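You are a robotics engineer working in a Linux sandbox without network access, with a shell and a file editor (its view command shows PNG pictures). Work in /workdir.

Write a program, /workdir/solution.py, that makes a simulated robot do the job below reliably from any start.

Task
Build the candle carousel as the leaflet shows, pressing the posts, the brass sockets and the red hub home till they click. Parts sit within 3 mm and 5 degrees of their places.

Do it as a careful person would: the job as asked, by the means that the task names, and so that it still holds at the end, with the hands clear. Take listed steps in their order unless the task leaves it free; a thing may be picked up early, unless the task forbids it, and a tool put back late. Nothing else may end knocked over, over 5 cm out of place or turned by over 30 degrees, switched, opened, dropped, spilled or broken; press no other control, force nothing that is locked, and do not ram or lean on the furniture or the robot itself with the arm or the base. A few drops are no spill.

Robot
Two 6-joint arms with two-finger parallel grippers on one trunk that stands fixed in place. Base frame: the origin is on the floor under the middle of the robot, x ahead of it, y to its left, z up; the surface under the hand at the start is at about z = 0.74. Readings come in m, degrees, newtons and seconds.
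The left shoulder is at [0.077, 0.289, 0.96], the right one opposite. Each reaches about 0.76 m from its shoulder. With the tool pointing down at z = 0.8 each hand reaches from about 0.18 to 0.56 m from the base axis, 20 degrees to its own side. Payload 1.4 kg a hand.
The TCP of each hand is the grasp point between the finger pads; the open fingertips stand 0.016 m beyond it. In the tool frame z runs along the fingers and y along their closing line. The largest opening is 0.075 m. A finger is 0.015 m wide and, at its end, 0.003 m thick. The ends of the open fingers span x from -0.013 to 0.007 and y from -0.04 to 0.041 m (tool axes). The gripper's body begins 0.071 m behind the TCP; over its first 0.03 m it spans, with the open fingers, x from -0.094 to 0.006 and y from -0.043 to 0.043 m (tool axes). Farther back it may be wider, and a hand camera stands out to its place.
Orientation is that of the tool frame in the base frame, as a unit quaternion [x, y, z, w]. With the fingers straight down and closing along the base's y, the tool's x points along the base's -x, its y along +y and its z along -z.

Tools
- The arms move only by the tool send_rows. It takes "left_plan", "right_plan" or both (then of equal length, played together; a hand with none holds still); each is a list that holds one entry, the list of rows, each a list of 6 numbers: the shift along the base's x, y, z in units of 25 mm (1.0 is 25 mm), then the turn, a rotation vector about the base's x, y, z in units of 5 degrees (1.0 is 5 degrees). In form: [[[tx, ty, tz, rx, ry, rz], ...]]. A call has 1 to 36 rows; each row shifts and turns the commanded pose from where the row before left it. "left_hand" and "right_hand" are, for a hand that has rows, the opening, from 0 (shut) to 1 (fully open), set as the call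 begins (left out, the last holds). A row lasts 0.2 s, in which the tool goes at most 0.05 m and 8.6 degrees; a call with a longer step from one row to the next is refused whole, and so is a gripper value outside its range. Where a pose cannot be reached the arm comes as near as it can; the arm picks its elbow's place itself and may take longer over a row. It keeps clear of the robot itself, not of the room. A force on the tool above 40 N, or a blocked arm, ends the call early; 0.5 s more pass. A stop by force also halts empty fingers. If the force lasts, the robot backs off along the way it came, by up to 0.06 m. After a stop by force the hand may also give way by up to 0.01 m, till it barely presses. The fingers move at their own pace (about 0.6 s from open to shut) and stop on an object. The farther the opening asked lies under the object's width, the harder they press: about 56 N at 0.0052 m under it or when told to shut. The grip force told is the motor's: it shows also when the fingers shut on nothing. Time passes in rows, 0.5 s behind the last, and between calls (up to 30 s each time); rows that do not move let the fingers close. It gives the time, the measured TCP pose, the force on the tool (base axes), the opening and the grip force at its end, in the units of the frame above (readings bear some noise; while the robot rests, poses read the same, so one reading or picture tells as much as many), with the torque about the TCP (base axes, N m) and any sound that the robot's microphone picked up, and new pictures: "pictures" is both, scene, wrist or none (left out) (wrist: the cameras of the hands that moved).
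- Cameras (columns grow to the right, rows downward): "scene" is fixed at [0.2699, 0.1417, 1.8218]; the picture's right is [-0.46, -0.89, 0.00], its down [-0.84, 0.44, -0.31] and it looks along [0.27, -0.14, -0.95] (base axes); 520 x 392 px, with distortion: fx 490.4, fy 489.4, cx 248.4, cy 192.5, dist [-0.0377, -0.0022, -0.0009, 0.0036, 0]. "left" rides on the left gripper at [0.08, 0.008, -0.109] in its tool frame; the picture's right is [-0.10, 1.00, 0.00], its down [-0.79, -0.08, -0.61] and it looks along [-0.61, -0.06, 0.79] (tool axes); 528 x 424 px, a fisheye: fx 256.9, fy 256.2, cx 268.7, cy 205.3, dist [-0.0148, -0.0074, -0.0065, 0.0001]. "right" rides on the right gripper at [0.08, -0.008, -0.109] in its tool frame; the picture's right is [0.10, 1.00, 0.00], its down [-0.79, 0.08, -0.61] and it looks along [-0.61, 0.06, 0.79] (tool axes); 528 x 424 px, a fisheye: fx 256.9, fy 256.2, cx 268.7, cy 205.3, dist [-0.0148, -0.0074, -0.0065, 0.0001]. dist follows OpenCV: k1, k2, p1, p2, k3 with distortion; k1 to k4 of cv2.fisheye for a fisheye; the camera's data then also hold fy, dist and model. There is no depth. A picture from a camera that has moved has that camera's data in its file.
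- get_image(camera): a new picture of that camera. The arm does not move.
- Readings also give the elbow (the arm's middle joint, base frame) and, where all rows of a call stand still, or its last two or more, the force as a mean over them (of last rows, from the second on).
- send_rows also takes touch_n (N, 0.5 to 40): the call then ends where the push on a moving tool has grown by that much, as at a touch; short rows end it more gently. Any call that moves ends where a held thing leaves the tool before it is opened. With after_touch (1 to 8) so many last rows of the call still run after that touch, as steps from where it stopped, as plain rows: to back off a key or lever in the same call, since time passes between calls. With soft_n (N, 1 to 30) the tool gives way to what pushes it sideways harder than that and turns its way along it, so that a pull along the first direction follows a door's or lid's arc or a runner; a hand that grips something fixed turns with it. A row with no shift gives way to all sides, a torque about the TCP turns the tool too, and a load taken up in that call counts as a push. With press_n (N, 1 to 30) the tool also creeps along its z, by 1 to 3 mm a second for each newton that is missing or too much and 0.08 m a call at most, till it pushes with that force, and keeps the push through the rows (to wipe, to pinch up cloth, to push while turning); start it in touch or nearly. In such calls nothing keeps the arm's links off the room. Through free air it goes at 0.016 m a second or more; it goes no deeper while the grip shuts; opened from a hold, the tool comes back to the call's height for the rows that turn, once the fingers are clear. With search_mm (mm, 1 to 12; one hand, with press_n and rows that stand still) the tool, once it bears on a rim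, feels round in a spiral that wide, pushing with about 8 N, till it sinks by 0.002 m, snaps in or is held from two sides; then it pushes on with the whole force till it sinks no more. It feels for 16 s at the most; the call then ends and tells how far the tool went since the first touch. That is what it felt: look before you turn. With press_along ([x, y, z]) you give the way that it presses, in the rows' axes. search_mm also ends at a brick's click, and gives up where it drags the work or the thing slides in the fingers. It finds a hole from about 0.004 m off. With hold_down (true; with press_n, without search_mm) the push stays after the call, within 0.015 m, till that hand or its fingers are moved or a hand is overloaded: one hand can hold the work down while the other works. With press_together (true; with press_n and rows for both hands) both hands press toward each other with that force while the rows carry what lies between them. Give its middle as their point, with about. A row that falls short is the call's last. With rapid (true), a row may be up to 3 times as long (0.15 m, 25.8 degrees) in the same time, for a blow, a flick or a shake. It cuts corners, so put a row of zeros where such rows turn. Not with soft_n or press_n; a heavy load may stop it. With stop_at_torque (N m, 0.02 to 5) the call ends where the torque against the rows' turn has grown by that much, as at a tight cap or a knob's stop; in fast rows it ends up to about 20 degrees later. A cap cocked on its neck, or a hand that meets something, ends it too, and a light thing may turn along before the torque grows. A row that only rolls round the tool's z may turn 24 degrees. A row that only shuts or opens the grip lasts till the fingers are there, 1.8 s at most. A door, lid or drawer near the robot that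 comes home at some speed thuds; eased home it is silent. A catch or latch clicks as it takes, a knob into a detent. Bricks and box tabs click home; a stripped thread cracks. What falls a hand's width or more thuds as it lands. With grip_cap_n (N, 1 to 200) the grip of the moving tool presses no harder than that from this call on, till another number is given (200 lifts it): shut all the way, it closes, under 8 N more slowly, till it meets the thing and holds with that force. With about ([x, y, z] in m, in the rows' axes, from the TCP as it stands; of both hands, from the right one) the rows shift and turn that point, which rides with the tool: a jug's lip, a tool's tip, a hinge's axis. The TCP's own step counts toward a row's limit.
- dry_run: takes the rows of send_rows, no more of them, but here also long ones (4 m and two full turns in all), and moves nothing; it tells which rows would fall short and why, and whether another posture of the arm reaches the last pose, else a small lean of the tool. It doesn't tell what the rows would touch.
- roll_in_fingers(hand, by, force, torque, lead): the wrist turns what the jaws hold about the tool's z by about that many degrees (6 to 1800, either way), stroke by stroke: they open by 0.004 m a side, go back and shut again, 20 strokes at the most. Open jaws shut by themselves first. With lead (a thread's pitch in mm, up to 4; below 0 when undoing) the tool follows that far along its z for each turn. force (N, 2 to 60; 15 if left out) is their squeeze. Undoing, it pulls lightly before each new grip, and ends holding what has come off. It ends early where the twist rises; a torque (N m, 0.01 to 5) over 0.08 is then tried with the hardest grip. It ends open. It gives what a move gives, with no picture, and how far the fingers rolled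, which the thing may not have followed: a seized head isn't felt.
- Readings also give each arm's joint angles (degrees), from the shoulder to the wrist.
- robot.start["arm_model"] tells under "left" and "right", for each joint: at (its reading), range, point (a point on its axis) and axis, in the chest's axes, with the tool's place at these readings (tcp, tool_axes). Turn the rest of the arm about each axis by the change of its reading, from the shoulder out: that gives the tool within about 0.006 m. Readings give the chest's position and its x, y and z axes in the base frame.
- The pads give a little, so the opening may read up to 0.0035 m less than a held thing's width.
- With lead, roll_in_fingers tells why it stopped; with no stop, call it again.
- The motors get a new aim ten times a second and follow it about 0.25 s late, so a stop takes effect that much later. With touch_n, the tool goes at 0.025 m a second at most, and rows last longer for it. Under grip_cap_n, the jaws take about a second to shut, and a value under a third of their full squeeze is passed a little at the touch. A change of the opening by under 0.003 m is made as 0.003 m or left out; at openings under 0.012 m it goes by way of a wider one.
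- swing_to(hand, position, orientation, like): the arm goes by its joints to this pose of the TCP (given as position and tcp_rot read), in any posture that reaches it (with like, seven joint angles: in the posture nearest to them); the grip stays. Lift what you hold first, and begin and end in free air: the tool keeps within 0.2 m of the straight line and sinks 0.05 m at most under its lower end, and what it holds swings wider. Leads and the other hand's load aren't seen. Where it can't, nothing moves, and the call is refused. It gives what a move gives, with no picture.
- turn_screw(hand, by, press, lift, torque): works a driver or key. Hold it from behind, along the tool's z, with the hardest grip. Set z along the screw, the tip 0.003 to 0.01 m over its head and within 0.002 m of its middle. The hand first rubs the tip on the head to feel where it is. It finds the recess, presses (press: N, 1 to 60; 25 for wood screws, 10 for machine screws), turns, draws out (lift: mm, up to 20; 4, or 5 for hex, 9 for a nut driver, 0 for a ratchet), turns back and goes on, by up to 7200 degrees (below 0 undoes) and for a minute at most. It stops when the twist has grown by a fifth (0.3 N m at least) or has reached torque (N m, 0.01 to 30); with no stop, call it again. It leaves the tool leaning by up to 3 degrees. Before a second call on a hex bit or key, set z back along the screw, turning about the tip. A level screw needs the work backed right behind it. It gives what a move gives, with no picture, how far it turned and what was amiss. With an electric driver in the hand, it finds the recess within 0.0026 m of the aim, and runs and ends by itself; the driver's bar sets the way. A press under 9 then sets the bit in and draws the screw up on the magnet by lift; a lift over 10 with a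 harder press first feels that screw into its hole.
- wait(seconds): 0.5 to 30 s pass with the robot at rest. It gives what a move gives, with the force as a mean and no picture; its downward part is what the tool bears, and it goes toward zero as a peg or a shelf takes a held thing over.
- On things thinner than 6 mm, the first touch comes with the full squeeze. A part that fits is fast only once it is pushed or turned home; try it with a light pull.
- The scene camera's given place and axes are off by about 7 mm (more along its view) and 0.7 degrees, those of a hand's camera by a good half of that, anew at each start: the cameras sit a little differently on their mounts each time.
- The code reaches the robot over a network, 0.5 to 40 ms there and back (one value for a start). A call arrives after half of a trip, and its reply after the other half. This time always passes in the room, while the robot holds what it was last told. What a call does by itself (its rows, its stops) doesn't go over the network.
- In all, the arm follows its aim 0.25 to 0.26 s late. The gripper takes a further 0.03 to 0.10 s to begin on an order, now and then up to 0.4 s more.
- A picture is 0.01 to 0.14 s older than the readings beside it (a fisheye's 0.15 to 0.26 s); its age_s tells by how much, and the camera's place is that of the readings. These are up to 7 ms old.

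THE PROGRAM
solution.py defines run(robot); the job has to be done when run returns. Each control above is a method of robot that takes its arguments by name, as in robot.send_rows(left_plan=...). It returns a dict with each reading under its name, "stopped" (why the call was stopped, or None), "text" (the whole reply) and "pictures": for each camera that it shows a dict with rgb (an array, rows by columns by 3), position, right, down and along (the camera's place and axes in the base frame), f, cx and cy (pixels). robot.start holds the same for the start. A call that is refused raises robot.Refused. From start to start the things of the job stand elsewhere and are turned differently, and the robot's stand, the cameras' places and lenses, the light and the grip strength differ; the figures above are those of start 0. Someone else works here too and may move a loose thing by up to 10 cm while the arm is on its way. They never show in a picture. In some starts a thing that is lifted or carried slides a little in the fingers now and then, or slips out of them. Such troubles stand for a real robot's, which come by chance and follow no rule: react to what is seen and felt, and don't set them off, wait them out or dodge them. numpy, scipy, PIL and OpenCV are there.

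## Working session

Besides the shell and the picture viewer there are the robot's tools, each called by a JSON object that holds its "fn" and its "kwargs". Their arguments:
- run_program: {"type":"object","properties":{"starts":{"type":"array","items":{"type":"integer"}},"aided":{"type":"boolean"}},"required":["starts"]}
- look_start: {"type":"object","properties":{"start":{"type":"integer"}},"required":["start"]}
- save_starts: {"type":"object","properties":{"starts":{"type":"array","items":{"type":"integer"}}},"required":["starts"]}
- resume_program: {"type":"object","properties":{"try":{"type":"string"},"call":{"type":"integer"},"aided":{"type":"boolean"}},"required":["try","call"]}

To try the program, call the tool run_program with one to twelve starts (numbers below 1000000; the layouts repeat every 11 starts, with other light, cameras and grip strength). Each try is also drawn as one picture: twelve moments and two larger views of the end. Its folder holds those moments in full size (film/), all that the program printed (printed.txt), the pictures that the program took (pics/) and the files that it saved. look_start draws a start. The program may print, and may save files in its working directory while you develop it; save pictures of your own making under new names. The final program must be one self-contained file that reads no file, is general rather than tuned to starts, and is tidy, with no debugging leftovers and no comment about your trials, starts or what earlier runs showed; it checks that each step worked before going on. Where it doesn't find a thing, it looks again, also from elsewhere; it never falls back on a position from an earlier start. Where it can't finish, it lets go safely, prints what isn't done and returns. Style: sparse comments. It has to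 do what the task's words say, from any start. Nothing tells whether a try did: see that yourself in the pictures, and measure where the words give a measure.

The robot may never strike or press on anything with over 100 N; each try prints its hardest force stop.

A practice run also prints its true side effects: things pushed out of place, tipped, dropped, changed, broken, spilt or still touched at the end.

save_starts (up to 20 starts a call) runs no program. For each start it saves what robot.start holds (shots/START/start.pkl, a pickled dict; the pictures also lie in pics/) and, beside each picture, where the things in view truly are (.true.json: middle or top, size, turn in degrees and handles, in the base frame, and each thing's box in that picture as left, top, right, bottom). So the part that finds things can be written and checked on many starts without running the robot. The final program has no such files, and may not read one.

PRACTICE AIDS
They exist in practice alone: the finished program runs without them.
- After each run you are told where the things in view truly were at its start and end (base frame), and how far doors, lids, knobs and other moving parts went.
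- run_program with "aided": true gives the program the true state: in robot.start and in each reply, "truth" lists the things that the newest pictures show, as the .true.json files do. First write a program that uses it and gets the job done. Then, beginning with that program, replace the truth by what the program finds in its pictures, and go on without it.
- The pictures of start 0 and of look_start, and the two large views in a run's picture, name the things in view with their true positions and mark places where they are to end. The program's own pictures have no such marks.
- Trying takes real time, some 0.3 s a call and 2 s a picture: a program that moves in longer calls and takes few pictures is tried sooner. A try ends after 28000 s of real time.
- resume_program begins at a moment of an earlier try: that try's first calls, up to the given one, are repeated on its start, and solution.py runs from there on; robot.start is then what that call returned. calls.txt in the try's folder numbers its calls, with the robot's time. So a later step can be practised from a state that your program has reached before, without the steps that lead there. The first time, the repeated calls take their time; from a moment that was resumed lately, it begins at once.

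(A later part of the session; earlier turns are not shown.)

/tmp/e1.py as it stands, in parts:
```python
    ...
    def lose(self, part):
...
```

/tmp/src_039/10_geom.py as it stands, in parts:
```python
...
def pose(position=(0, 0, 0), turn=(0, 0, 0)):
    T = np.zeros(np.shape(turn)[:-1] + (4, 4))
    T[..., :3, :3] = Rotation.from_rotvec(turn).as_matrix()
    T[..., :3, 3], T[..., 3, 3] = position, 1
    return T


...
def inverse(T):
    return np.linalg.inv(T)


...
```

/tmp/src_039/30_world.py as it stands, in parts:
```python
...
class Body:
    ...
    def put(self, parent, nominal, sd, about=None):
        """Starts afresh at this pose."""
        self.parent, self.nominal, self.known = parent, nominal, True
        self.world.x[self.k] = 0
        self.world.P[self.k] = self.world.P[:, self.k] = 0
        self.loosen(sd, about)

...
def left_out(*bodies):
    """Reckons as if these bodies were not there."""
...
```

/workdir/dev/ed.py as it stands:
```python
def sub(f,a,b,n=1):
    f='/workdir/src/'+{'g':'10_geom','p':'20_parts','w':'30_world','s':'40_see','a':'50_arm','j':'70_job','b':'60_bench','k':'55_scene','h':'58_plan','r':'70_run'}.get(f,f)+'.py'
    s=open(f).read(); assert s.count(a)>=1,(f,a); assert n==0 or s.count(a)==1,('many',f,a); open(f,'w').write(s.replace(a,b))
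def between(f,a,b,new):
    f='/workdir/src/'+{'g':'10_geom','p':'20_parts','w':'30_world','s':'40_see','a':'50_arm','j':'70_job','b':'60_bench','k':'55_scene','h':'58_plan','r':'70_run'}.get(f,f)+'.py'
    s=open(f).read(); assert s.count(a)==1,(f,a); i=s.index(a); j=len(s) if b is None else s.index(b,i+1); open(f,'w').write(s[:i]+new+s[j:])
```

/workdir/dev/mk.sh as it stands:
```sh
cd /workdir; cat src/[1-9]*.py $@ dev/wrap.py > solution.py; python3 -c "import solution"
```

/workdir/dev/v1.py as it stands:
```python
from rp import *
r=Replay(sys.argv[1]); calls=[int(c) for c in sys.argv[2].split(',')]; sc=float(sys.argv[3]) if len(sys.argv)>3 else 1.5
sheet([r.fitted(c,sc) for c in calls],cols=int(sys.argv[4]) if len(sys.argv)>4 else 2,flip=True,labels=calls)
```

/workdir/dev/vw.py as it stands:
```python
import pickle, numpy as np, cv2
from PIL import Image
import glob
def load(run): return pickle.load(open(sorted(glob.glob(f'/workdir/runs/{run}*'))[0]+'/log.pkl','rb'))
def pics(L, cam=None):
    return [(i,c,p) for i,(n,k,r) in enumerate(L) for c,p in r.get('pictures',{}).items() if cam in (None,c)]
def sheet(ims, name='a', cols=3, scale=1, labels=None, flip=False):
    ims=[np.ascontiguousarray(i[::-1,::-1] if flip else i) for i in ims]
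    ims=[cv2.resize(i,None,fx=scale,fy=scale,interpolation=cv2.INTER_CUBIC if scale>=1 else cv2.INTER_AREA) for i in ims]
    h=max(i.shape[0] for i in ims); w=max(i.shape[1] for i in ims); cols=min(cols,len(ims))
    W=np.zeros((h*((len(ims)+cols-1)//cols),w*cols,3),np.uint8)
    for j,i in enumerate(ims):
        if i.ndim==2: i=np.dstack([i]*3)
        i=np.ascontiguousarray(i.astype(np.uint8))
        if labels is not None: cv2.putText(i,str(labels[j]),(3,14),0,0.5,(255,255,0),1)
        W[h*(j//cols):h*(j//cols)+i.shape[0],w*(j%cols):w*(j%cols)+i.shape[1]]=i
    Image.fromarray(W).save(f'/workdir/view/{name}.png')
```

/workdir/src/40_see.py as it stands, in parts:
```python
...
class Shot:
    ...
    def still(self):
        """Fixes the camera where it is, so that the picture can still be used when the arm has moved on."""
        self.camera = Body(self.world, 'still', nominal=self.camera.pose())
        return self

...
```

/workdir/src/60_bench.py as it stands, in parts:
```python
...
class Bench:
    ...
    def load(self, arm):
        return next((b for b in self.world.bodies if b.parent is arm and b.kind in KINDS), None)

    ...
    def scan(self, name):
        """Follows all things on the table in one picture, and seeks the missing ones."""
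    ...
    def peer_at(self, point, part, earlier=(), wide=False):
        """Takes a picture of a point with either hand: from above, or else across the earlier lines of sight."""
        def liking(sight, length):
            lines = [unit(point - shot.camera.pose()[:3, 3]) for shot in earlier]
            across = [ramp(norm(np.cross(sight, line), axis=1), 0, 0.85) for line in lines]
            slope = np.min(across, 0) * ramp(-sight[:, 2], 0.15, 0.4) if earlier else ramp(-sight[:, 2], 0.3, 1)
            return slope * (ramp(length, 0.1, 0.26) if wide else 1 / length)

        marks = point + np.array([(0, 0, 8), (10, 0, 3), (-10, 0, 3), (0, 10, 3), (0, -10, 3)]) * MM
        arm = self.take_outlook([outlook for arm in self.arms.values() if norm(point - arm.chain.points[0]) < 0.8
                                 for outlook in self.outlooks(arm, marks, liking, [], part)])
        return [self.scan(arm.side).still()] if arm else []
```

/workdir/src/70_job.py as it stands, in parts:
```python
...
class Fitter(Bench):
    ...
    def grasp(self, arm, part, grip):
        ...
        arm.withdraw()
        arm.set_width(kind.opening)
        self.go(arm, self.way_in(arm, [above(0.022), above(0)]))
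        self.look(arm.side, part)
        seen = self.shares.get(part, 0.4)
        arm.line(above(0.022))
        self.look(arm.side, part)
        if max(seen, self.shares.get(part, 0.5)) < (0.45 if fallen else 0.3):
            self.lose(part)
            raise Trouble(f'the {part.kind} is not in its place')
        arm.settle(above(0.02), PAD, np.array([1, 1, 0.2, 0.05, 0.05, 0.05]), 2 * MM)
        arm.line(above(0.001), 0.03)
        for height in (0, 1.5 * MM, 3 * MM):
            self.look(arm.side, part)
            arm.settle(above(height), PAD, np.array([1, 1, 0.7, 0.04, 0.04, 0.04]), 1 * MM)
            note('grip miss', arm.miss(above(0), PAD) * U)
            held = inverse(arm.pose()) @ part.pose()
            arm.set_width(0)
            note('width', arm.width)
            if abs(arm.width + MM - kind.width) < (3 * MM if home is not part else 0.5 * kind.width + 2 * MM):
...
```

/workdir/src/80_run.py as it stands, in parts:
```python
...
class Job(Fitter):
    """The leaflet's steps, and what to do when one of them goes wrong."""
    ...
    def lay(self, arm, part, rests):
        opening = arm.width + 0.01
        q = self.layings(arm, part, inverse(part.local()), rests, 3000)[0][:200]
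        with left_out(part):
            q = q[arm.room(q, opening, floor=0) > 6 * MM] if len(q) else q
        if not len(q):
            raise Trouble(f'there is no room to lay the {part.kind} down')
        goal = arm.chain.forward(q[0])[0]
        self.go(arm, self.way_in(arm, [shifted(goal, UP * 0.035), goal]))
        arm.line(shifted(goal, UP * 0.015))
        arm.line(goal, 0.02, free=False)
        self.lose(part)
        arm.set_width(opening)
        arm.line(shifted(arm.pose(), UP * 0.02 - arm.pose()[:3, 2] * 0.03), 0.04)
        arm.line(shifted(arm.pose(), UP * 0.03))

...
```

{"fn": "run_program", "kwargs": {"starts": [112,113,114,115,116,117], "aided": true}}

```text
start 112: the program ran to its end; ended at 377 s after 243 calls; force stops 0; side effects: none; picture: runs/045_start112/film.png
truly, at the start (base frame, m): carousel base middle [0.538, -0.04, 0.765], turned -89.0 degrees; turntable middle [0.623, 0.176, 0.825], turned -100.0 degrees; fir tree middle [0.526, -0.251, 0.785], turned 7.0 degrees; small candle middle [0.592, -0.369, 0.782], turned 7.0 degrees; fir tree middle [0.532, -0.301, 0.785], turned 7.0 degrees; small candle middle [0.598, -0.419, 0.782], turned 7.0 degrees; fir tree middle [0.538, -0.35, 0.785], turned 7.0 degrees; small candle middle [0.604, -0.468, 0.782], turned 7.0 degrees; cross bar middle [0.367, -0.28, 0.746], turned -116.0 degrees; vane middle [0.446, 0.362, 0.766], turned -6.0 degrees; vane middle [0.441, 0.318, 0.766], turned -6.0 degrees; vane middle [0.436, 0.273, 0.766], turned -6.0 degrees; vane middle [0.431, 0.228, 0.766], turned -6.0 degrees; vane middle [0.426, 0.183, 0.766], turned -6.0 degrees; vane middle [0.422, 0.139, 0.766], turned -6.0 degrees; turned post middle [0.58, -0.27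, 0.828], turned 7.0 degrees
truly, at the end (base frame, m): carousel base middle [0.46, -0.043, 0.765], turned -96.0 degrees; turntable middle [0.46, -0.044, 0.853], turned -126.0 degrees; fir tree middle [0.43, -0.022, 0.802], turned -19.0 degrees; small candle middle [0.592, -0.369, 0.782], turned 7.0 degrees; fir tree middle [0.532, -0.301, 0.785], turned 7.0 degrees; small candle middle [0.598, -0.419, 0.782], turned 7.0 degrees; fir tree middle [0.538, -0.35, 0.785], turned 7.0 degrees; small candle middle [0.604, -0.468, 0.782], turned 7.0 degrees; cross bar middle [0.367, -0.28, 0.746], turned -116.0 degrees; vane middle [0.446, 0.362, 0.766], turned -6.0 degrees; vane middle [0.441, 0.318, 0.766], turned -6.0 degrees; vane middle [0.436, 0.273, 0.766], turned -6.0 degrees; vane middle [0.431, 0.228, 0.766], turned -6.0 degrees; vane middle [0.426, 0.183, 0.766], turned -6.0 degrees; vane middle [0.422, 0.139, 0.766], turned -6.0 degrees; turned post middle [0.452, -0.121, 0.83], turned 28.0 degrees
The carousel is built.
cpu 63 calls 243

start 113: the program ran to its end; ended at 677 s after 258 calls; force stops 0; side effects: none; picture: runs/045_start113/film.png
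truly, at the start (base frame, m): carousel base middle [0.492, -0.046, 0.765], turned -89.0 degrees; turntable middle [0.554, 0.153, 0.825], turned -82.0 degrees; fir tree middle [0.549, -0.215, 0.785], turned -10.0 degrees; small candle middle [0.579, -0.347, 0.782], turned -10.0 degrees; fir tree middle [0.541, -0.264, 0.785], turned -10.0 degrees; small candle middle [0.571, -0.396, 0.782], turned -10.0 degrees; fir tree middle [0.532, -0.313, 0.785], turned -10.0 degrees; small candle middle [0.563, -0.445, 0.782], turned -10.0 degrees; cross bar middle [0.396, -0.309, 0.746], turned -99.0 degrees; vane middle [0.421, 0.394, 0.766], turned -6.0 degrees; vane middle [0.416, 0.349, 0.766], turned -6.0 degrees; vane middle [0.411, 0.304, 0.766], turned -6.0 degrees; vane middle [0.406, 0.26, 0.766], turned -6.0 degrees; vane middle [0.401, 0.215, 0.766], turned -6.0 degrees; vane middle [0.396, 0.17, 0.766], turned -6.0 degrees; turned post middle [0.596, -0.248, 0.828], turned -10.0 degrees
truly, at the end (base frame, m): carousel base middle [0.46, -0.034, 0.765], turned -93.0 degrees; turntable middle [0.438, 0.137, 0.825], turned -42.0 degrees; fir tree middle [0.549, -0.215, 0.785], turned -10.0 degrees; small candle middle [0.579, -0.347, 0.782], turned -10.0 degrees; fir tree middle [0.541, -0.264, 0.785], turned -10.0 degrees; small candle middle [0.571, -0.396, 0.782], turned -10.0 degrees; fir tree middle [0.532, -0.313, 0.785], turned -10.0 degrees; small candle middle [0.563, -0.445, 0.782], turned -10.0 degrees; cross bar middle [0.396, -0.309, 0.746], turned -99.0 degrees; vane middle [0.421, 0.394, 0.766], turned -6.0 degrees; vane middle [0.416, 0.349, 0.766], turned -6.0 degrees; vane middle [0.411, 0.304, 0.766], turned -6.0 degrees; vane middle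 [0.406, 0.26, 0.766], turned -6.0 degrees; vane middle [0.401, 0.215, 0.766], turned -6.0 degrees; vane middle [0.396, 0.172, 0.767], turned -4.0 degrees; turned post middle [0.455, -0.112, 0.83], turned 11.0 degrees
FAILED (2,) the turntable cannot be found
FAILED (3,) the tree does not get into its place
The carousel is built.
cpu 323 calls 258

start 114: the program ran to its end; ended at 366 s after 249 calls; force stops 0; side effects: none; picture: runs/045_start114/film.png
truly, at the start (base frame, m): carousel base middle [0.471, -0.027, 0.765], turned -90.0 degrees; turntable middle [0.576, 0.164, 0.825], turned -87.0 degrees; fir tree middle [0.565, -0.228, 0.785], turned 0.0 degrees; small candle middle [0.618, -0.352, 0.782], turned 0.0 degrees; fir tree middle [0.565, -0.278, 0.785], turned 0.0 degrees; small candle middle [0.618, -0.402, 0.782], turned 0.0 degrees; fir tree middle [0.566, -0.328, 0.785], turned 0.0 degrees; small candle middle [0.618, -0.452, 0.782], turned 0.0 degrees; cross bar middle [0.402, -0.26, 0.746], turned -110.0 degrees; vane middle [0.397, 0.414, 0.766], turned 5.0 degrees; vane middle [0.401, 0.369, 0.766], turned 5.0 degrees; vane middle [0.405, 0.324, 0.766], turned 5.0 degrees; vane middle [0.408, 0.279, 0.766], turned 5.0 degrees; vane middle [0.412, 0.235, 0.766], turned 5.0 degrees; vane middle [0.416, 0.19, 0.766], turned 5.0 degrees; turned post middle [0.617, -0.252, 0.828], turned 0.0 degrees
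truly, at the end (base frame, m): carousel base middle [0.452, 0.003, 0.765], turned -87.0 degrees; turntable middle [0.452, 0.003, 0.853], turned -112.0 degrees; fir tree middle [0.418, 0.017, 0.802], turned -8.0 degrees; small candle middle [0.617, -0.352, 0.782], turned 0.0 degrees; fir tree middle [0.565, -0.278, 0.785], turned 0.0 degrees; small candle middle [0.618, -0.402, 0.782], turned 0.0 degrees; fir tree middle [0.565, -0.328, 0.785], turned 0.0 degrees; small candle middle [0.618, -0.452, 0.782], turned 0.0 degrees; cross bar middle [0.402, -0.26, 0.746], turned -110.0 degrees; vane middle [0.397, 0.414, 0.766], turned 5.0 degrees; vane middle [0.401, 0.369, 0.766], turned 5.0 degrees; vane middle [0.405, 0.324, 0.766], turned 5.0 degrees; vane middle [0.408, 0.279, 0.766], turned 5.0 degrees; vane middle [0.412, 0.235, 0.766], turned 5.0 degrees; vane middle [0.416, 0.19, 0.766], turned 5.0 degrees; turned post middle [0.456, -0.075, 0.83], turned 24.0 degrees
The carousel is built.
cpu 56 calls 249

start 115: the program ran to its end; ended at 379 s after 258 calls; force stops 0; side effects: none; picture: runs/045_start115/film.png
truly, at the start (base frame, m): carousel base middle [0.499, -0.036, 0.765], turned -95.0 degrees; turntable middle [0.577, 0.193, 0.825], turned -90.0 degrees; fir tree middle [0.539, -0.228, 0.785], turned 2.0 degrees; small candle middle [0.595, -0.351, 0.782], turned 2.0 degrees; fir tree middle [0.541, -0.278, 0.785], turned 2.0 degrees; small candle middle [0.597, -0.401, 0.782], turned 2.0 degrees; fir tree middle [0.542, -0.328, 0.785], turned 2.0 degrees; small candle middle [0.598, -0.451, 0.782], turned 2.0 degrees; cross bar middle [0.397, -0.307, 0.746], turned -71.0 degrees; vane middle [0.455, 0.365,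 0.766], turned -28.0 degrees; vane middle [0.434, 0.326, 0.766], turned -28.0 degrees; vane middle [0.413, 0.286, 0.766], turned -28.0 degrees; vane middle [0.392, 0.246, 0.766], turned -28.0 degrees; vane middle [0.371, 0.206, 0.766], turned -28.0 degrees; vane middle [0.349, 0.167, 0.766], turned -28.0 degrees; turned post middle [0.592, -0.251, 0.828], turned 2.0 degrees
truly, at the end (base frame, m): carousel base middle [0.471, -0.014, 0.765], turned -98.0 degrees; turntable middle [0.471, -0.014, 0.853], turned -115.0 degrees; fir tree middle [0.438, 0.002, 0.802], turned -27.0 degrees; small candle middle [0.595, -0.351, 0.782], turned 2.0 degrees; fir tree middle [0.541, -0.278, 0.785], turned 2.0 degrees; small candle middle [0.597, -0.401, 0.782], turned 2.0 degrees; fir tree middle [0.542, -0.328, 0.785], turned 2.0 degrees; small candle middle [0.598, -0.451, 0.782], turned 2.0 degrees; cross bar middle [0.397, -0.307, 0.746], turned -71.0 degrees; vane middle [0.455, 0.365, 0.766], turned -28.0 degrees; vane middle [0.434, 0.326, 0.766], turned -28.0 degrees; vane middle [0.413, 0.286, 0.766], turned -28.0 degrees; vane middle [0.392, 0.246, 0.766], turned -28.0 degrees; vane middle [0.371, 0.206, 0.766], turned -28.0 degrees; vane middle [0.349, 0.167, 0.766], turned -28.0 degrees; turned post middle [0.46, -0.091, 0.83], turned 24.0 degrees
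The carousel is built.
cpu 60 calls 258

start 116: the program ran to its end; ended at 440 s after 266 calls; force stops 0; side effects: none; picture: runs/045_start116/film.png
truly, at the start (base frame, m): carousel base middle [0.464, -0.04, 0.765], turned -84.0 degrees; turntable middle [0.586, 0.194, 0.825], turned -92.0 degrees; fir tree middle [0.517, -0.234, 0.785], turned 8.0 degrees; small candle middle [0.585, -0.351, 0.782], turned 8.0 degrees; fir tree middle [0.523, -0.284, 0.785], turned 8.0 degrees; small candle middle [0.592, -0.401, 0.782], turned 8.0 degrees; fir tree middle [0.53, -0.333, 0.785], turned 8.0 degrees; small candle middle [0.598, -0.45, 0.782], turned 8.0 degrees; cross bar middle [0.397, -0.315, 0.746], turned -78.0 degrees; vane middle [0.388, 0.38, 0.766], turned 6.0 degrees; vane middle [0.393, 0.336, 0.766], turned 6.0 degrees; vane middle [0.398, 0.291, 0.766], turned 6.0 degrees; vane middle [0.403, 0.246, 0.766], turned 6.0 degrees; vane middle [0.409, 0.201, 0.766], turned 6.0 degrees; vane middle [0.414, 0.157, 0.766], turned 6.0 degrees; turned post middle [0.571, -0.252, 0.828], turned 8.0 degrees
truly, at the end (base frame, m): carousel base middle [0.463, -0.019, 0.765], turned -82.0 degrees; turntable middle [0.463, -0.019, 0.853], turned -102.0 degrees; fir tree middle [0.427, -0.011, 0.802], turned 17.0 degrees; small candle middle [0.585, -0.351, 0.782], turned 8.0 degrees; fir tree middle [0.523, -0.284, 0.785], turned 8.0 degrees; small candle middle [0.592, -0.401, 0.782], turned 8.0 degrees; fir tree middle [0.53, -0.333, 0.785], turned 8.0 degrees; small candle middle [0.598, -0.45, 0.782], turned 8.0 degrees; cross bar middle [0.397, -0.315, 0.746], turned -78.0 degrees; vane middle [0.388, 0.38, 0.766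], turned 6.0 degrees; vane middle [0.393, 0.336, 0.766], turned 6.0 degrees; vane middle [0.398, 0.291, 0.766], turned 6.0 degrees; vane middle [0.403, 0.246, 0.766], turned 6.0 degrees; vane middle [0.408, 0.201, 0.766], turned 6.0 degrees; vane middle [0.414, 0.157, 0.766], turned 6.0 degrees; turned post middle [0.474, -0.096, 0.83], turned 29.0 degrees
The carousel is built.
cpu 98 calls 266

start 117: the program ran to its end; ended at 373 s after 247 calls; force stops 0; side effects: none; picture: runs/045_start117/film.png
truly, at the start (base frame, m): carousel base middle [0.493, -0.041, 0.765], turned -95.0 degrees; turntable middle [0.595, 0.155, 0.825], turned -90.0 degrees; fir tree middle [0.559, -0.237, 0.785], turned -9.0 degrees; small candle middle [0.592, -0.369, 0.782], turned -9.0 degrees; fir tree middle [0.551, -0.287, 0.785], turned -9.0 degrees; small candle middle [0.584, -0.418, 0.782], turned -9.0 degrees; fir tree middle [0.544, -0.336, 0.785], turned -9.0 degrees; small candle middle [0.577, -0.468, 0.782], turned -9.0 degrees; cross bar middle [0.365, -0.303, 0.746], turned -75.0 degrees; vane middle [0.481, 0.386, 0.766], turned -6.0 degrees; vane middle [0.477, 0.341, 0.766], turned -6.0 degrees; vane middle [0.472, 0.297, 0.766], turned -6.0 degrees; vane middle [0.468, 0.252, 0.766], turned -6.0 degrees; vane middle [0.463, 0.207, 0.766], turned -6.0 degrees; vane middle [0.458, 0.162, 0.766], turned -6.0 degrees; turned post middle [0.606, -0.27, 0.828], turned -9.0 degrees
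truly, at the end (base frame, m): carousel base middle [0.468, -0.025, 0.765], turned -97.0 degrees; turntable middle [0.468, -0.025, 0.853], turned -115.0 degrees; fir tree middle [0.434, -0.009, 0.802], turned -10.0 degrees; small candle middle [0.592, -0.369, 0.782], turned -9.0 degrees; fir tree middle [0.551, -0.287, 0.785], turned -9.0 degrees; small candle middle [0.584, -0.418, 0.782], turned -9.0 degrees; fir tree middle [0.544, -0.336, 0.785], turned -9.0 degrees; small candle middle [0.577, -0.468, 0.782], turned -9.0 degrees; cross bar middle [0.365, -0.303, 0.746], turned -75.0 degrees; vane middle [0.481, 0.386, 0.766], turned -6.0 degrees; vane middle [0.477, 0.341, 0.766], turned -6.0 degrees; vane middle [0.472, 0.297, 0.766], turned -6.0 degrees; vane middle [0.468, 0.252, 0.766], turned -6.0 degrees; vane middle [0.463, 0.207, 0.766], turned -6.0 degrees; vane middle [0.458, 0.162, 0.766], turned -6.0 degrees; turned post middle [0.458, -0.103, 0.83], turned 15.0 degrees
The carousel is built.
cpu 58 calls 247
```

```bash
cd /workdir; grep -E "INJECT|TROUBLE|discovered|carried|FAILED" runs/045_start113/notes.txt | cut -c1-170 | head -50; echo; grep -E "guess" runs/045_start113/notes.txt | awk '{print $1}' | uniq -c | head -30
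```

```text
54 carried 0.574 0.824
56 carried 0.496 0.797
58 carried 1.46 0.798
93 carried 0.313 0.89
95 carried 0.536 0.868
97 carried 0.653 0.493
138 carried 0.154 0.833
142 INJECT turntable [480.1 162.0 830.4] 0
142 TROUBLE injected drop swing follow _sd
152 discovered True 10.4 table [512.7 159.6 739.5] [0.01 -0.00 1.00]
158 discovered False 0 table [512.7 159.6 739.0] [0.01 -0.00 1.00]
161 discovered False 0 table [512.7 159.6 739.1] [0.01 0.00 1.00]
166 discovered True 6.36 table [493.9 143.4 738.6] [-0.01 0.00 1.00]
173 discovered False 0 table [493.9 143.4 738.6] [-0.01 0.00 1.00]
177 discovered True 6.01 table [439.2 127.8 739.7] [0.00 -0.00 1.00]
183 discovered False 0 table [439.2 127.8 739.7] [0.00 -0.00 1.00]
187 discovered True 0.452 table [300.2 269.0 783.7] [0.99 -0.09 0.10]
193 discovered False 0 table [300.2 269.0 783.6] [0.99 -0.09 0.10]
197 discovered False 0 table [300.2 269.0 783.6] [0.99 -0.09 0.10]
201 discovered False 0 table [300.2 269.0 783.5] [0.99 -0.09 0.10]
206 discovered False 0 table [300.2 269.0 783.5] [0.99 -0.09 0.10]
206 TROUBLE the turntable cannot be found _fp fit_part seek
206 FAILED [2] the turntable cannot be found
206 TROUBLE the tree does not get into its place persist _fp fit_part
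211 TROUBLE the tree does not get into its place persist _fp fit_part
216 TROUBLE the tree does not get into its place persist _fp fit_part
221 TROUBLE the tree does not get into its place persist _fp fit_part
226 TROUBLE the tree does not get into its place persist _fp fit_part
231 TROUBLE the tree does not get into its place persist _fp fit_part
236 TROUBLE the tree does not get into its place persist _fp fit_part
241 TROUBLE the tree does not get into its place persist _fp fit_part
246 TROUBLE the tree does not get into its place persist _fp fit_part
251 TROUBLE the tree does not get into its place persist _fp fit_part
251 FAILED [3] the tree does not get into its place

     26 152
     14 158
     23 161
     19 166
     14 173
     20 177
     17 183
     18 187
     16 193
     17 197
     18 201
     18 206
```

```bash
cd /workdir; for s in 112 114 115 116 117; do echo == $s; grep -E "INJECT|TROUBLE|discovered|carried|FAILED|turn over" runs/045_start$s/notes.txt | cut -c1-150 | tr '\n' ';' | sed 's/ carried//g'; echo; done
```

```text
== 112
51 0.589 0.829;53 0.688 0.819;55 0.54 0.653;93 1.55 0.866;95 0.949 0.841;97 1.7 0.625;130 INJECT turntable [627.0 173.4 770.5] 0.0058;130 TROUBLE injected drop glide follow _sd;142 0.39 0.803;144 0.707 0.799;146 0.917 0.813;148 1.3 0.778;193 0.557 0.696;195 0.91 0.69;197 1.26 0.738;199 1.64 0.652;
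== 114
68 0.433 0.856;70 0.761 0.822;72 1.46 0.803;105 0.253 0.89;107 0.596 0.881;109 0.701 0.746;159 INJECT turntable [573.0 161.7 770.1] 0.0059;159 TROUBLE injected drop glide follow _sd;170 0.569 0.817;172 0.92 0.823;174 1.19 0.825;176 1.12 0.841;218 0.168 0.784;220 0.501 0.773;222 0.284 0.625;
== 115
59 0.438 0.85;61 1.19 0.853;63 1.23 0.821;99 0.488 0.886;101 0.843 0.86;103 3.67 0.757;167 INJECT turntable [575.5 183.4 765.1] 0.0059;167 TROUBLE injected drop glide follow _sd;177 0.607 0.821;179 0.869 0.807;181 0.965 0.826;183 1.19 0.802;221 0.113 0.799;223 0.239 0.781;225 0.345 0.584;
== 116
50 0.398 0.812;52 0.583 0.741;54 1.02 0.701;87 0.727 0.884;89 1.31 0.824;91 0.9 0.638;147 0.136 0.822;149 0.196 0.808;151 0.224 0.808;155 INJECT turntable [371.9 17.9 850.9] 0;155 TROUBLE injected drop swing follow _sd;165 discovered True 0.359 table [347.0 58.9 747.5] [-0.17 -0.15 0.97];171 discovered True 1.51 table [344.2 60.9 753.1] [-0.27 0.10 0.96];191 0.545 0.776;193 0.608 0.826;234 0.438 0.798;236 0.432 0.724;238 0.552 0.638;
== 117
48 1.19 0.796;50 1.18 0.768;52 1.61 0.725;104 0.7 0.889;106 0.904 0.765;108 1.16 0.611;152 INJECT turntable [594.3 157.7 764.8] 0.0059;152 TROUBLE injected drop glide follow _sd;164 0.427 0.815;166 0.952 0.793;168 1.52 0.837;170 1.48 0.796;214 0.279 0.731;216 1.41 0.777;218 1.75 0.62;
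```

```bash
cd /workdir; sed -n 140,250p src/30_world.py
```

```text
    MEMORY = np.array([0.3, 3, 3, 3, 1.5, 1.5]) * DEG

    def __init__(self, world, side, start):
        self.side, build = side, (start['arm_model'][side], np.array(start['chest position']))
        self.model, self.chain = Chain(*build), Chain(*build, self.root)
        self.home = self.model.solve(shifted(DOWN, (0.28, self.model.points[0, 1], 0.88)), self.model.at, 60)[0]
        self.slack = world.add(np.full(3, 2 * MM))
        self.offsets = world.add(np.array([0.7, 0.7, 0.7, 2.6, 2.2, 2.5]) * DEG)
        self.sags = world.add(np.array([0, 0.04, 0.05, 0.15, 0.3, 0.2]) * DEG)
        self.scatter = world.add(self.SCATTER)
        self.q, self.play = self.joints(start), np.zeros(6)
        self.cached_root = self.cached = None, None
        mount = inverse(self.model.forward(self.q)[0]) @ camera_pose(start['pictures'][side])
        super().__init__(world, 'hand', hand_solids(mount[:3, 3]))
        self.camera = Body(world, 'camera', (), self, mount, spread(2.8, 5.5, 0.35, 0.35))
        self.fingers = [Body(world, 'finger', finger_solids(s), self) for s in (-1, 1)]
        self.read(start)

    def joints(self, reply):
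        """The joint readings, refined by the finer reading of the tool's position."""
        q = np.array(reply[self.side + '_joint angles'])[Chain.JOINTS] * DEG
        J = self.model.jacobian(q)[:3]
        error = np.array(reply[self.side + '_position']) - self.model.forward(q)[0][:3, 3]
        return q + J.T @ np.linalg.solve(J @ J.T + 0.004 * np.eye(3), error)

    def read(self, reply):
        q = self.joints(reply)
        change = q - self.q
        self.q, self.play = q, np.clip(self.play + change, -self.LASH, self.LASH)
        keep = np.exp(-(np.abs(change) + 0.05 * np.abs(change).max()) / self.MEMORY)
        world, k = self.world, self.scatter
        world.x[k] *= keep
        world.P[k] *= keep[:, None]
        world.P[:, k] *= keep
        world.P[k, k] += (1 - keep ** 2) * self.SCATTER ** 2
        self.width = reply[self.side + '_width']
        for finger, s in zip(self.fingers, (-1, 1)):
            finger.nominal = pose((0, s * self.width / 2, 0))

    def error(self, q):
        """True minus read joint angles in posture q, apart from backlash and scatter."""
        x = self.world.x
        return x[self.offsets] + (self.SAG + x[self.sags]) * self.model.weight(q)

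    def true_joints(self):
        return self.q + self.error(self.q) + self.world.x[self.scatter] - self.play

    def root(self):
        x = self.world.x
        key = x[self.slack[0]:self.scatter[0]].tobytes()
        if key != self.cached_root[0]:
            true = self.home + self.error(self.home)
            ideal, sagged, off = self.model.forward(np.array([self.home, true - x[self.offsets], true]))[0]
            raised = ideal @ inverse(sagged)
            self.cached_root = key, shifted(raised, x[self.slack] + (ideal - raised @ off)[:3, 3])
        return self.cached_root[1]

    def local(self):
        key = self.q.tobytes() + self.world.x[self.slack[0]:self.scatter[-1] + 1].tobytes()
        if key != self.cached[0]:
            self.cached = key, self.chain.forward(self.true_joints())[0]
        return self.cached[1]

    def jacobian(self):
        q = np.array([self.true_joints(), self.home])
        twists, weights = self.chain.jacobian(q, np.zeros(3)), self.model.weight(q)
        J = np.zeros((6, len(self.world.x)))
        J[:, self.offsets] = J[:, self.scatter] = twists[0]
        J[:3, self.offsets] -= self.model.jacobian(self.home)[:3]
        J[:3, self.slack] = np.eye(3)
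        J[:, self.sags] = twists[0] * weights[0] - twists[1] * weights[1]
        return J

    def links(self, q):
        """Balls around the arm from the wrist up to the shoulder."""
        p = self.chain.forward(q)[1]
        balls = [(p[..., 4, :], 0.038), ((p[..., 4, :] + p[..., 3, :]) / 2, 0.04)]
        balls += [(p[..., j, :] * (1 - t) + p[..., j - 1, :] * t, 0.05) for j in (3, 2) for t in np.arange(5) / 5]
        return np.stack([b for b, _ in balls], -2), np.array([r for _, r in balls])


@contextmanager
def left_out(*bodies):
    """Reckons as if these bodies were not there."""
    known = [body.known for body in bodies]
    for body in bodies:
        body.known = False
    try:
        yield
    finally:
        for body, was in zip(bodies, known):
            body.known = was


@contextmanager
def supposed(body, parent, nominal):
    """Reckons as if a body stood there."""
    saved = body.world.save()
    body.put(parent, nominal, np.zeros(6))
    try:
        yield
    finally:
        body.world.restore(saved)


def camera_pose(picture):
    axes = np.c_[picture['right'], picture['down'], picture['along']]
    return pose(picture['position'], Rotation.from_matrix(axes).as_rotvec())
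```

```bash
cd /workdir/dev; OMP_NUM_THREADS=1 python3 v1.py 045_start113 "$(python3 - <<'EOF'
from lib import *
L=load('045_start113')
print(','.join(str(i) for i,(n,k,r) in enumerate(L) if n=='get_image' and 147<=i<=173))
EOF
)" 0.6 5; echo done
```

```text
done
```

View /workdir/view/a.png

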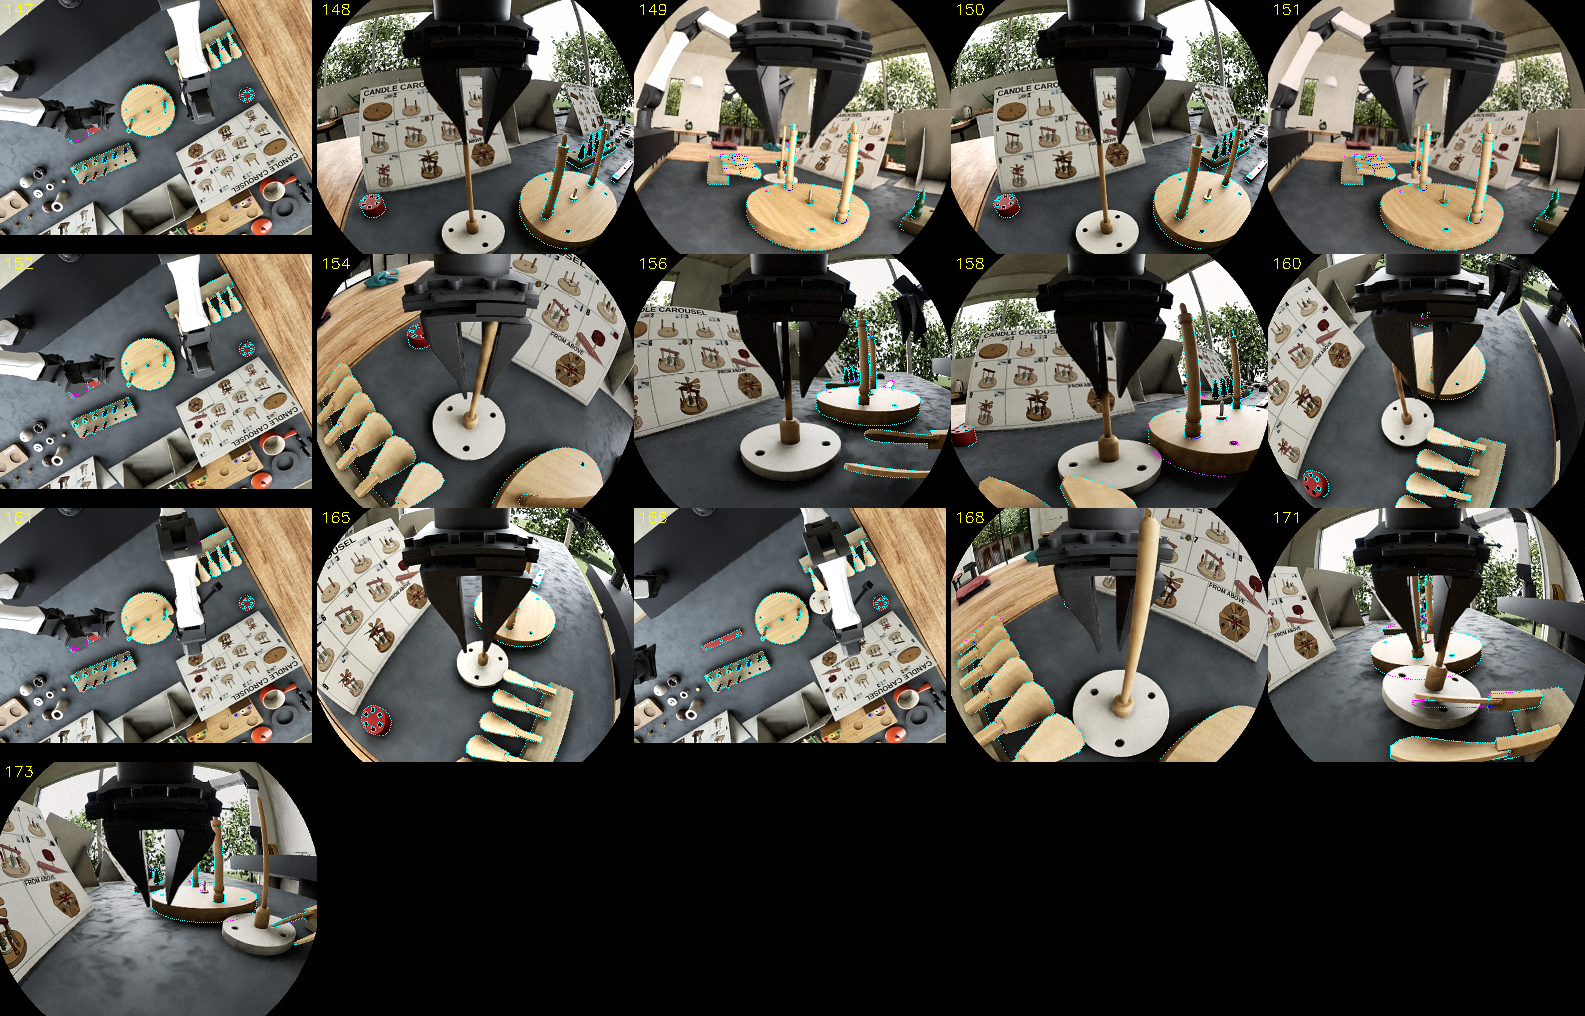

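```bash
cd /workdir/dev; cat > /tmp/e2.py <<'EOF'
from ed import *
sub('80_run', """                self.lose(part)
                for _ in range(3):
                    shots += self.peer_at(lead, part, shots)
""", """                part.put(self.table, inverse(self.table.pose()) @ first, np.zeros(6))
                for _ in range(3):
                    shots += self.peer_at(lead, part, shots)
                self.lose(part)
""")
sub('b', """        return [self.scan(arm.side).still()] if arm else []
""", """        with left_out(part):
            return [self.scan(arm.side).still()] if arm else []
""")
EOF
PYTHONPATH=.:$PYTHONPATH python3 /tmp/e2.py; cat > /tmp/cfg.py <<'EOF'
DROPS = {2: (1.0, 3.5)}
_steps = Job.steps
Job.steps = lambda s: _steps(s)[:3]
EOF
sh mk.sh /tmp/cfg.py
```

```text
(no output)
```

{"fn": "run_program", "kwargs": {"starts": [113,118,119,120,121,122], "aided": true}}

```text
start 113: the program ran to its end; ended at 378 s after 213 calls; force stops 0; side effects: none; picture: runs/046_start113/film.png
truly, at the start (base frame, m): carousel base middle [0.492, -0.046, 0.765], turned -89.0 degrees; turntable middle [0.554, 0.153, 0.825], turned -82.0 degrees; fir tree middle [0.549, -0.215, 0.785], turned -10.0 degrees; small candle middle [0.579, -0.347, 0.782], turned -10.0 degrees; fir tree middle [0.541, -0.264, 0.785], turned -10.0 degrees; small candle middle [0.571, -0.396, 0.782], turned -10.0 degrees; fir tree middle [0.532, -0.313, 0.785], turned -10.0 degrees; small candle middle [0.563, -0.445, 0.782], turned -10.0 degrees; cross bar middle [0.396, -0.309, 0.746], turned -99.0 degrees; vane middle [0.421, 0.394, 0.766], turned -6.0 degrees; vane middle [0.416, 0.349, 0.766], turned -6.0 degrees; vane middle [0.411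, 0.304, 0.766], turned -6.0 degrees; vane middle [0.406, 0.26, 0.766], turned -6.0 degrees; vane middle [0.401, 0.215, 0.766], turned -6.0 degrees; vane middle [0.396, 0.17, 0.766], turned -6.0 degrees; turned post middle [0.596, -0.248, 0.828], turned -10.0 degrees
truly, at the end (base frame, m): carousel base middle [0.46, -0.034, 0.765], turned -91.0 degrees; turntable middle [0.459, -0.034, 0.853], turned -115.0 degrees; fir tree middle [0.549, -0.215, 0.785], turned -10.0 degrees; small candle middle [0.579, -0.347, 0.782], turned -10.0 degrees; fir tree middle [0.541, -0.264, 0.785], turned -10.0 degrees; small candle middle [0.571, -0.396, 0.782], turned -10.0 degrees; fir tree middle [0.532, -0.313, 0.785], turned -10.0 degrees; small candle middle [0.563, -0.445, 0.782], turned -10.0 degrees; cross bar middle [0.396, -0.309, 0.746], turned -99.0 degrees; vane middle [0.421, 0.394, 0.766], turned -6.0 degrees; vane middle [0.416, 0.349, 0.766], turned -6.0 degrees; vane middle [0.411, 0.304, 0.766], turned -6.0 degrees; vane middle [0.406, 0.26, 0.766], turned -6.0 degrees; vane middle [0.401, 0.215, 0.766], turned -6.0 degrees; vane middle [0.396, 0.17, 0.766], turned -6.0 degrees; turned post middle [0.458, -0.112, 0.83], turned 11.0 degrees
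The carousel is built.
cpu 101 calls 213

start 118: the program ran to its end; ended at 362 s after 220 calls; force stops 0; side effects: none; picture: runs/046_start118/film.png
truly, at the start (base frame, m): carousel base middle [0.53, -0.028, 0.765], turned -91.0 degrees; turntable middle [0.554, 0.179, 0.825], turned -92.0 degrees; fir tree middle [0.505, -0.203, 0.785], turned 7.0 degrees; small candle middle [0.571, -0.321, 0.782], turned 7.0 degrees; fir tree middle [0.511, -0.253, 0.785], turned 7.0 degrees; small candle middle [0.577, -0.37, 0.782], turned 7.0 degrees; fir tree middle [0.517, -0.302, 0.785], turned 7.0 degrees; small candle middle [0.583, -0.42, 0.782], turned 7.0 degrees; cross bar middle [0.395, -0.323, 0.746], turned -90.0 degrees; vane middle [0.362, 0.387, 0.766], turned 10.0 degrees; vane middle [0.37, 0.342, 0.766], turned 10.0 degrees; vane middle [0.378, 0.298, 0.766], turned 10.0 degrees; vane middle [0.385, 0.254, 0.766], turned 10.0 degrees; vane middle [0.393, 0.209, 0.766], turned 10.0 degrees; vane middle [0.401, 0.165, 0.766], turned 10.0 degrees; turned post middle [0.56, -0.222, 0.828], turned 7.0 degrees
truly, at the end (base frame, m): carousel base middle [0.47, -0.018, 0.765], turned -95.0 degrees; turntable middle [0.469, -0.017, 0.853], turned -115.0 degrees; fir tree middle [0.505, -0.203, 0.785], turned 7.0 degrees; small candle middle [0.571, -0.321, 0.782], turned 7.0 degrees; fir tree middle [0.511, -0.252, 0.785], turned 7.0 degrees; small candle middle [0.577, -0.37, 0.782], turned 7.0 degrees; fir tree middle [0.517, -0.302, 0.785], turned 7.0 degrees; small candle middle [0.583, -0.42, 0.782], turned 7.0 degrees; cross bar middle [0.395, -0.323, 0.746], turned -90.0 degrees; vane middle [0.361, 0.383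, 0.766], turned 8.0 degrees; vane middle [0.367, 0.338, 0.766], turned 8.0 degrees; vane middle [0.373, 0.294, 0.766], turned 8.0 degrees; vane middle [0.379, 0.249, 0.766], turned 8.0 degrees; vane middle [0.385, 0.204, 0.766], turned 8.0 degrees; vane middle [0.391, 0.16, 0.766], turned 8.0 degrees; turned post middle [0.463, -0.095, 0.83], turned 25.0 degrees
The carousel is built.
cpu 84 calls 220

start 119: the program ran to its end; ended at 403 s after 221 calls; force stops 0; side effects: none; picture: runs/046_start119/film.png
truly, at the start (base frame, m): carousel base middle [0.529, -0.039, 0.765], turned -96.0 degrees; turntable middle [0.543, 0.188, 0.825], turned -84.0 degrees; fir tree middle [0.541, -0.223, 0.785], turned 8.0 degrees; small candle middle [0.611, -0.339, 0.782], turned 8.0 degrees; fir tree middle [0.548, -0.272, 0.785], turned 8.0 degrees; small candle middle [0.618, -0.388, 0.782], turned 8.0 degrees; fir tree middle [0.556, -0.322, 0.785], turned 8.0 degrees; small candle middle [0.625, -0.438, 0.782], turned 8.0 degrees; cross bar middle [0.426, -0.305, 0.746], turned -106.0 degrees; vane middle [0.423, 0.361, 0.766], turned -28.0 degrees; vane middle [0.403, 0.321, 0.766], turned -28.0 degrees; vane middle [0.382, 0.281, 0.766], turned -28.0 degrees; vane middle [0.361, 0.241, 0.766], turned -28.0 degrees; vane middle [0.34, 0.201, 0.766], turned -28.0 degrees; vane middle [0.319, 0.161, 0.766], turned -28.0 degrees; turned post middle [0.596, -0.24, 0.828], turned 8.0 degrees
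truly, at the end (base frame, m): carousel base middle [0.47, -0.017, 0.765], turned -99.0 degrees; turntable middle [0.47, -0.018, 0.853], turned -146.0 degrees; fir tree middle [0.541, -0.223, 0.785], turned 8.0 degrees; small candle middle [0.611, -0.339, 0.782], turned 8.0 degrees; fir tree middle [0.548, -0.272, 0.785], turned 8.0 degrees; small candle middle [0.618, -0.388, 0.782], turned 8.0 degrees; fir tree middle [0.556, -0.321, 0.785], turned 8.0 degrees; small candle middle [0.625, -0.438, 0.782], turned 8.0 degrees; cross bar middle [0.426, -0.305, 0.746], turned -106.0 degrees; vane middle [0.424, 0.361, 0.766], turned -28.0 degrees; vane middle [0.403, 0.321, 0.766], turned -28.0 degrees; vane middle [0.382, 0.281, 0.766], turned -28.0 degrees; vane middle [0.361, 0.24, 0.766], turned -28.0 degrees; vane middle [0.341, 0.201, 0.766], turned -28.0 degrees; vane middle [0.32, 0.161, 0.766], turned -27.0 degrees; turned post middle [0.457, -0.094, 0.83], turned 30.0 degrees
The carousel is built.
cpu 133 calls 221

start 120: the program ran to its end; ended at 424 s after 225 calls; force stops 0; side effects: none; picture: runs/046_start120/film.png
truly, at the start (base frame, m): carousel base middle [0.496, -0.037, 0.765], turned -92.0 degrees; turntable middle [0.556, 0.167, 0.825], turned -80.0 degrees; fir tree middle [0.574, -0.217, 0.785], turned -8.0 degrees; small candle middle [0.607, -0.349, 0.782], turned -8.0 degrees; fir tree middle [0.567, -0.267, 0.785], turned -8.0 degrees; small candle middle [0.6, -0.398, 0.782], turned -8.0 degrees; fir tree middle [0.56, -0.316, 0.785], turned -8.0 degrees; small candle middle [0.593, -0.447, 0.782], turned -8.0 degrees; cross bar middle [0.43, -0.317, 0.746], turned -67.0 degrees; vane middle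 [0.405, 0.347, 0.766], turned -3.0 degrees; vane middle [0.402, 0.302, 0.766], turned -3.0 degrees; vane middle [0.4, 0.257, 0.766], turned -3.0 degrees; vane middle [0.398, 0.212, 0.766], turned -3.0 degrees; vane middle [0.395, 0.167, 0.766], turned -3.0 degrees; vane middle [0.393, 0.122, 0.766], turned -3.0 degrees; turned post middle [0.622, -0.25, 0.828], turned -8.0 degrees
truly, at the end (base frame, m): carousel base middle [0.467, -0.053, 0.765], turned -94.0 degrees; turntable middle [0.467, -0.053, 0.853], turned -102.0 degrees; fir tree middle [0.574, -0.217, 0.785], turned -8.0 degrees; small candle middle [0.607, -0.349, 0.782], turned -8.0 degrees; fir tree middle [0.567, -0.267, 0.785], turned -8.0 degrees; small candle middle [0.6, -0.398, 0.782], turned -8.0 degrees; fir tree middle [0.56, -0.316, 0.785], turned -8.0 degrees; small candle middle [0.593, -0.447, 0.782], turned -8.0 degrees; cross bar middle [0.43, -0.317, 0.746], turned -67.0 degrees; vane middle [0.405, 0.347, 0.766], turned -3.0 degrees; vane middle [0.402, 0.302, 0.766], turned -3.0 degrees; vane middle [0.4, 0.257, 0.766], turned -3.0 degrees; vane middle [0.398, 0.212, 0.766], turned -3.0 degrees; vane middle [0.395, 0.167, 0.766], turned -3.0 degrees; vane middle [0.393, 0.122, 0.766], turned -3.0 degrees; turned post middle [0.462, -0.131, 0.83], turned 11.0 degrees
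The carousel is built.
cpu 126 calls 225

start 121: the program ran to its end; ended at 602 s after 233 calls; force stops 0; side effects: none; picture: runs/046_start121/film.png
truly, at the start (base frame, m): carousel base middle [0.484, -0.053, 0.765], turned -90.0 degrees; turntable middle [0.603, 0.161, 0.825], turned -97.0 degrees; fir tree middle [0.532, -0.232, 0.785], turned 1.0 degrees; small candle middle [0.586, -0.356, 0.782], turned 1.0 degrees; fir tree middle [0.533, -0.282, 0.785], turned 1.0 degrees; small candle middle [0.587, -0.406, 0.782], turned 1.0 degrees; fir tree middle [0.533, -0.332, 0.785], turned 1.0 degrees; small candle middle [0.587, -0.456, 0.782], turned 1.0 degrees; cross bar middle [0.385, -0.33, 0.746], turned -100.0 degrees; vane middle [0.473, 0.332, 0.766], turned -12.0 degrees; vane middle [0.463, 0.288, 0.766], turned -12.0 degrees; vane middle [0.453, 0.244, 0.766], turned -12.0 degrees; vane middle [0.444, 0.2, 0.766], turned -12.0 degrees; vane middle [0.434, 0.156, 0.766], turned -12.0 degrees; vane middle [0.424, 0.112, 0.766], turned -12.0 degrees; turned post middle [0.584, -0.256, 0.828], turned 1.0 degrees
truly, at the end (base frame, m): carousel base middle [0.459, -0.075, 0.765], turned -89.0 degrees; turntable middle [0.535, 0.168, 0.838], turned -97.0 degrees; fir tree middle [0.532, -0.232, 0.785], turned 1.0 degrees; small candle middle [0.586, -0.356, 0.782], turned 1.0 degrees; fir tree middle [0.533, -0.282, 0.785], turned 1.0 degrees; small candle middle [0.587, -0.406, 0.782], turned 1.0 degrees; fir tree middle [0.534, -0.332, 0.785], turned 1.0 degrees; small candle middle [0.587, -0.456, 0.782], turned 1.0 degrees; cross bar middle [0.385, -0.33, 0.746], turned -100.0 degrees; vane middle [0.477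, 0.331, 0.758], turned -12.0 degrees; vane middle [0.467, 0.288, 0.758], turned -12.0 degrees; vane middle [0.457, 0.244, 0.758], turned -12.0 degrees; vane middle [0.448, 0.2, 0.758], turned -12.0 degrees; vane middle [0.438, 0.156, 0.758], turned -12.0 degrees; vane middle [0.429, 0.112, 0.758], turned -12.0 degrees; turned post middle [0.46, -0.153, 0.83], turned 16.0 degrees
FAILED (2,) the turntable cannot be found
The carousel is built.
cpu 291 calls 233

start 122: the program ran to its end; ended at 346 s after 200 calls; force stops 0; side effects: none; picture: runs/046_start122/film.png
truly, at the start (base frame, m): carousel base middle [0.502, -0.034, 0.765], turned -93.0 degrees; turntable middle [0.562, 0.169, 0.825], turned -93.0 degrees; fir tree middle [0.571, -0.233, 0.785], turned -7.0 degrees; small candle middle [0.608, -0.363, 0.782], turned -7.0 degrees; fir tree middle [0.566, -0.282, 0.785], turned -7.0 degrees; small candle middle [0.603, -0.413, 0.782], turned -7.0 degrees; fir tree middle [0.56, -0.332, 0.785], turned -7.0 degrees; small candle middle [0.597, -0.462, 0.782], turned -7.0 degrees; cross bar middle [0.384, -0.299, 0.746], turned -80.0 degrees; vane middle [0.37, 0.376, 0.766], turned 16.0 degrees; vane middle [0.383, 0.332, 0.766], turned 16.0 degrees; vane middle [0.395, 0.289, 0.766], turned 16.0 degrees; vane middle [0.408, 0.246, 0.766], turned 16.0 degrees; vane middle [0.42, 0.203, 0.766], turned 16.0 degrees; vane middle [0.433, 0.16, 0.766], turned 16.0 degrees; turned post middle [0.62, -0.264, 0.828], turned -7.0 degrees
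truly, at the end (base frame, m): carousel base middle [0.464, -0.021, 0.765], turned -95.0 degrees; turntable middle [0.464, -0.021, 0.853], turned -116.0 degrees; fir tree middle [0.571, -0.233, 0.785], turned -7.0 degrees; small candle middle [0.608, -0.363, 0.782], turned -7.0 degrees; fir tree middle [0.565, -0.282, 0.785], turned -7.0 degrees; small candle middle [0.603, -0.412, 0.782], turned -7.0 degrees; fir tree middle [0.56, -0.332, 0.785], turned -7.0 degrees; small candle middle [0.597, -0.462, 0.782], turned -7.0 degrees; cross bar middle [0.384, -0.299, 0.746], turned -80.0 degrees; vane middle [0.37, 0.376, 0.766], turned 16.0 degrees; vane middle [0.383, 0.332, 0.766], turned 16.0 degrees; vane middle [0.395, 0.289, 0.766], turned 16.0 degrees; vane middle [0.408, 0.246, 0.766], turned 16.0 degrees; vane middle [0.42, 0.203, 0.766], turned 16.0 degrees; vane middle [0.433, 0.16, 0.766], turned 16.0 degrees; turned post middle [0.457, -0.098, 0.83], turned 16.0 degrees
The carousel is built.
cpu 82 calls 200
```

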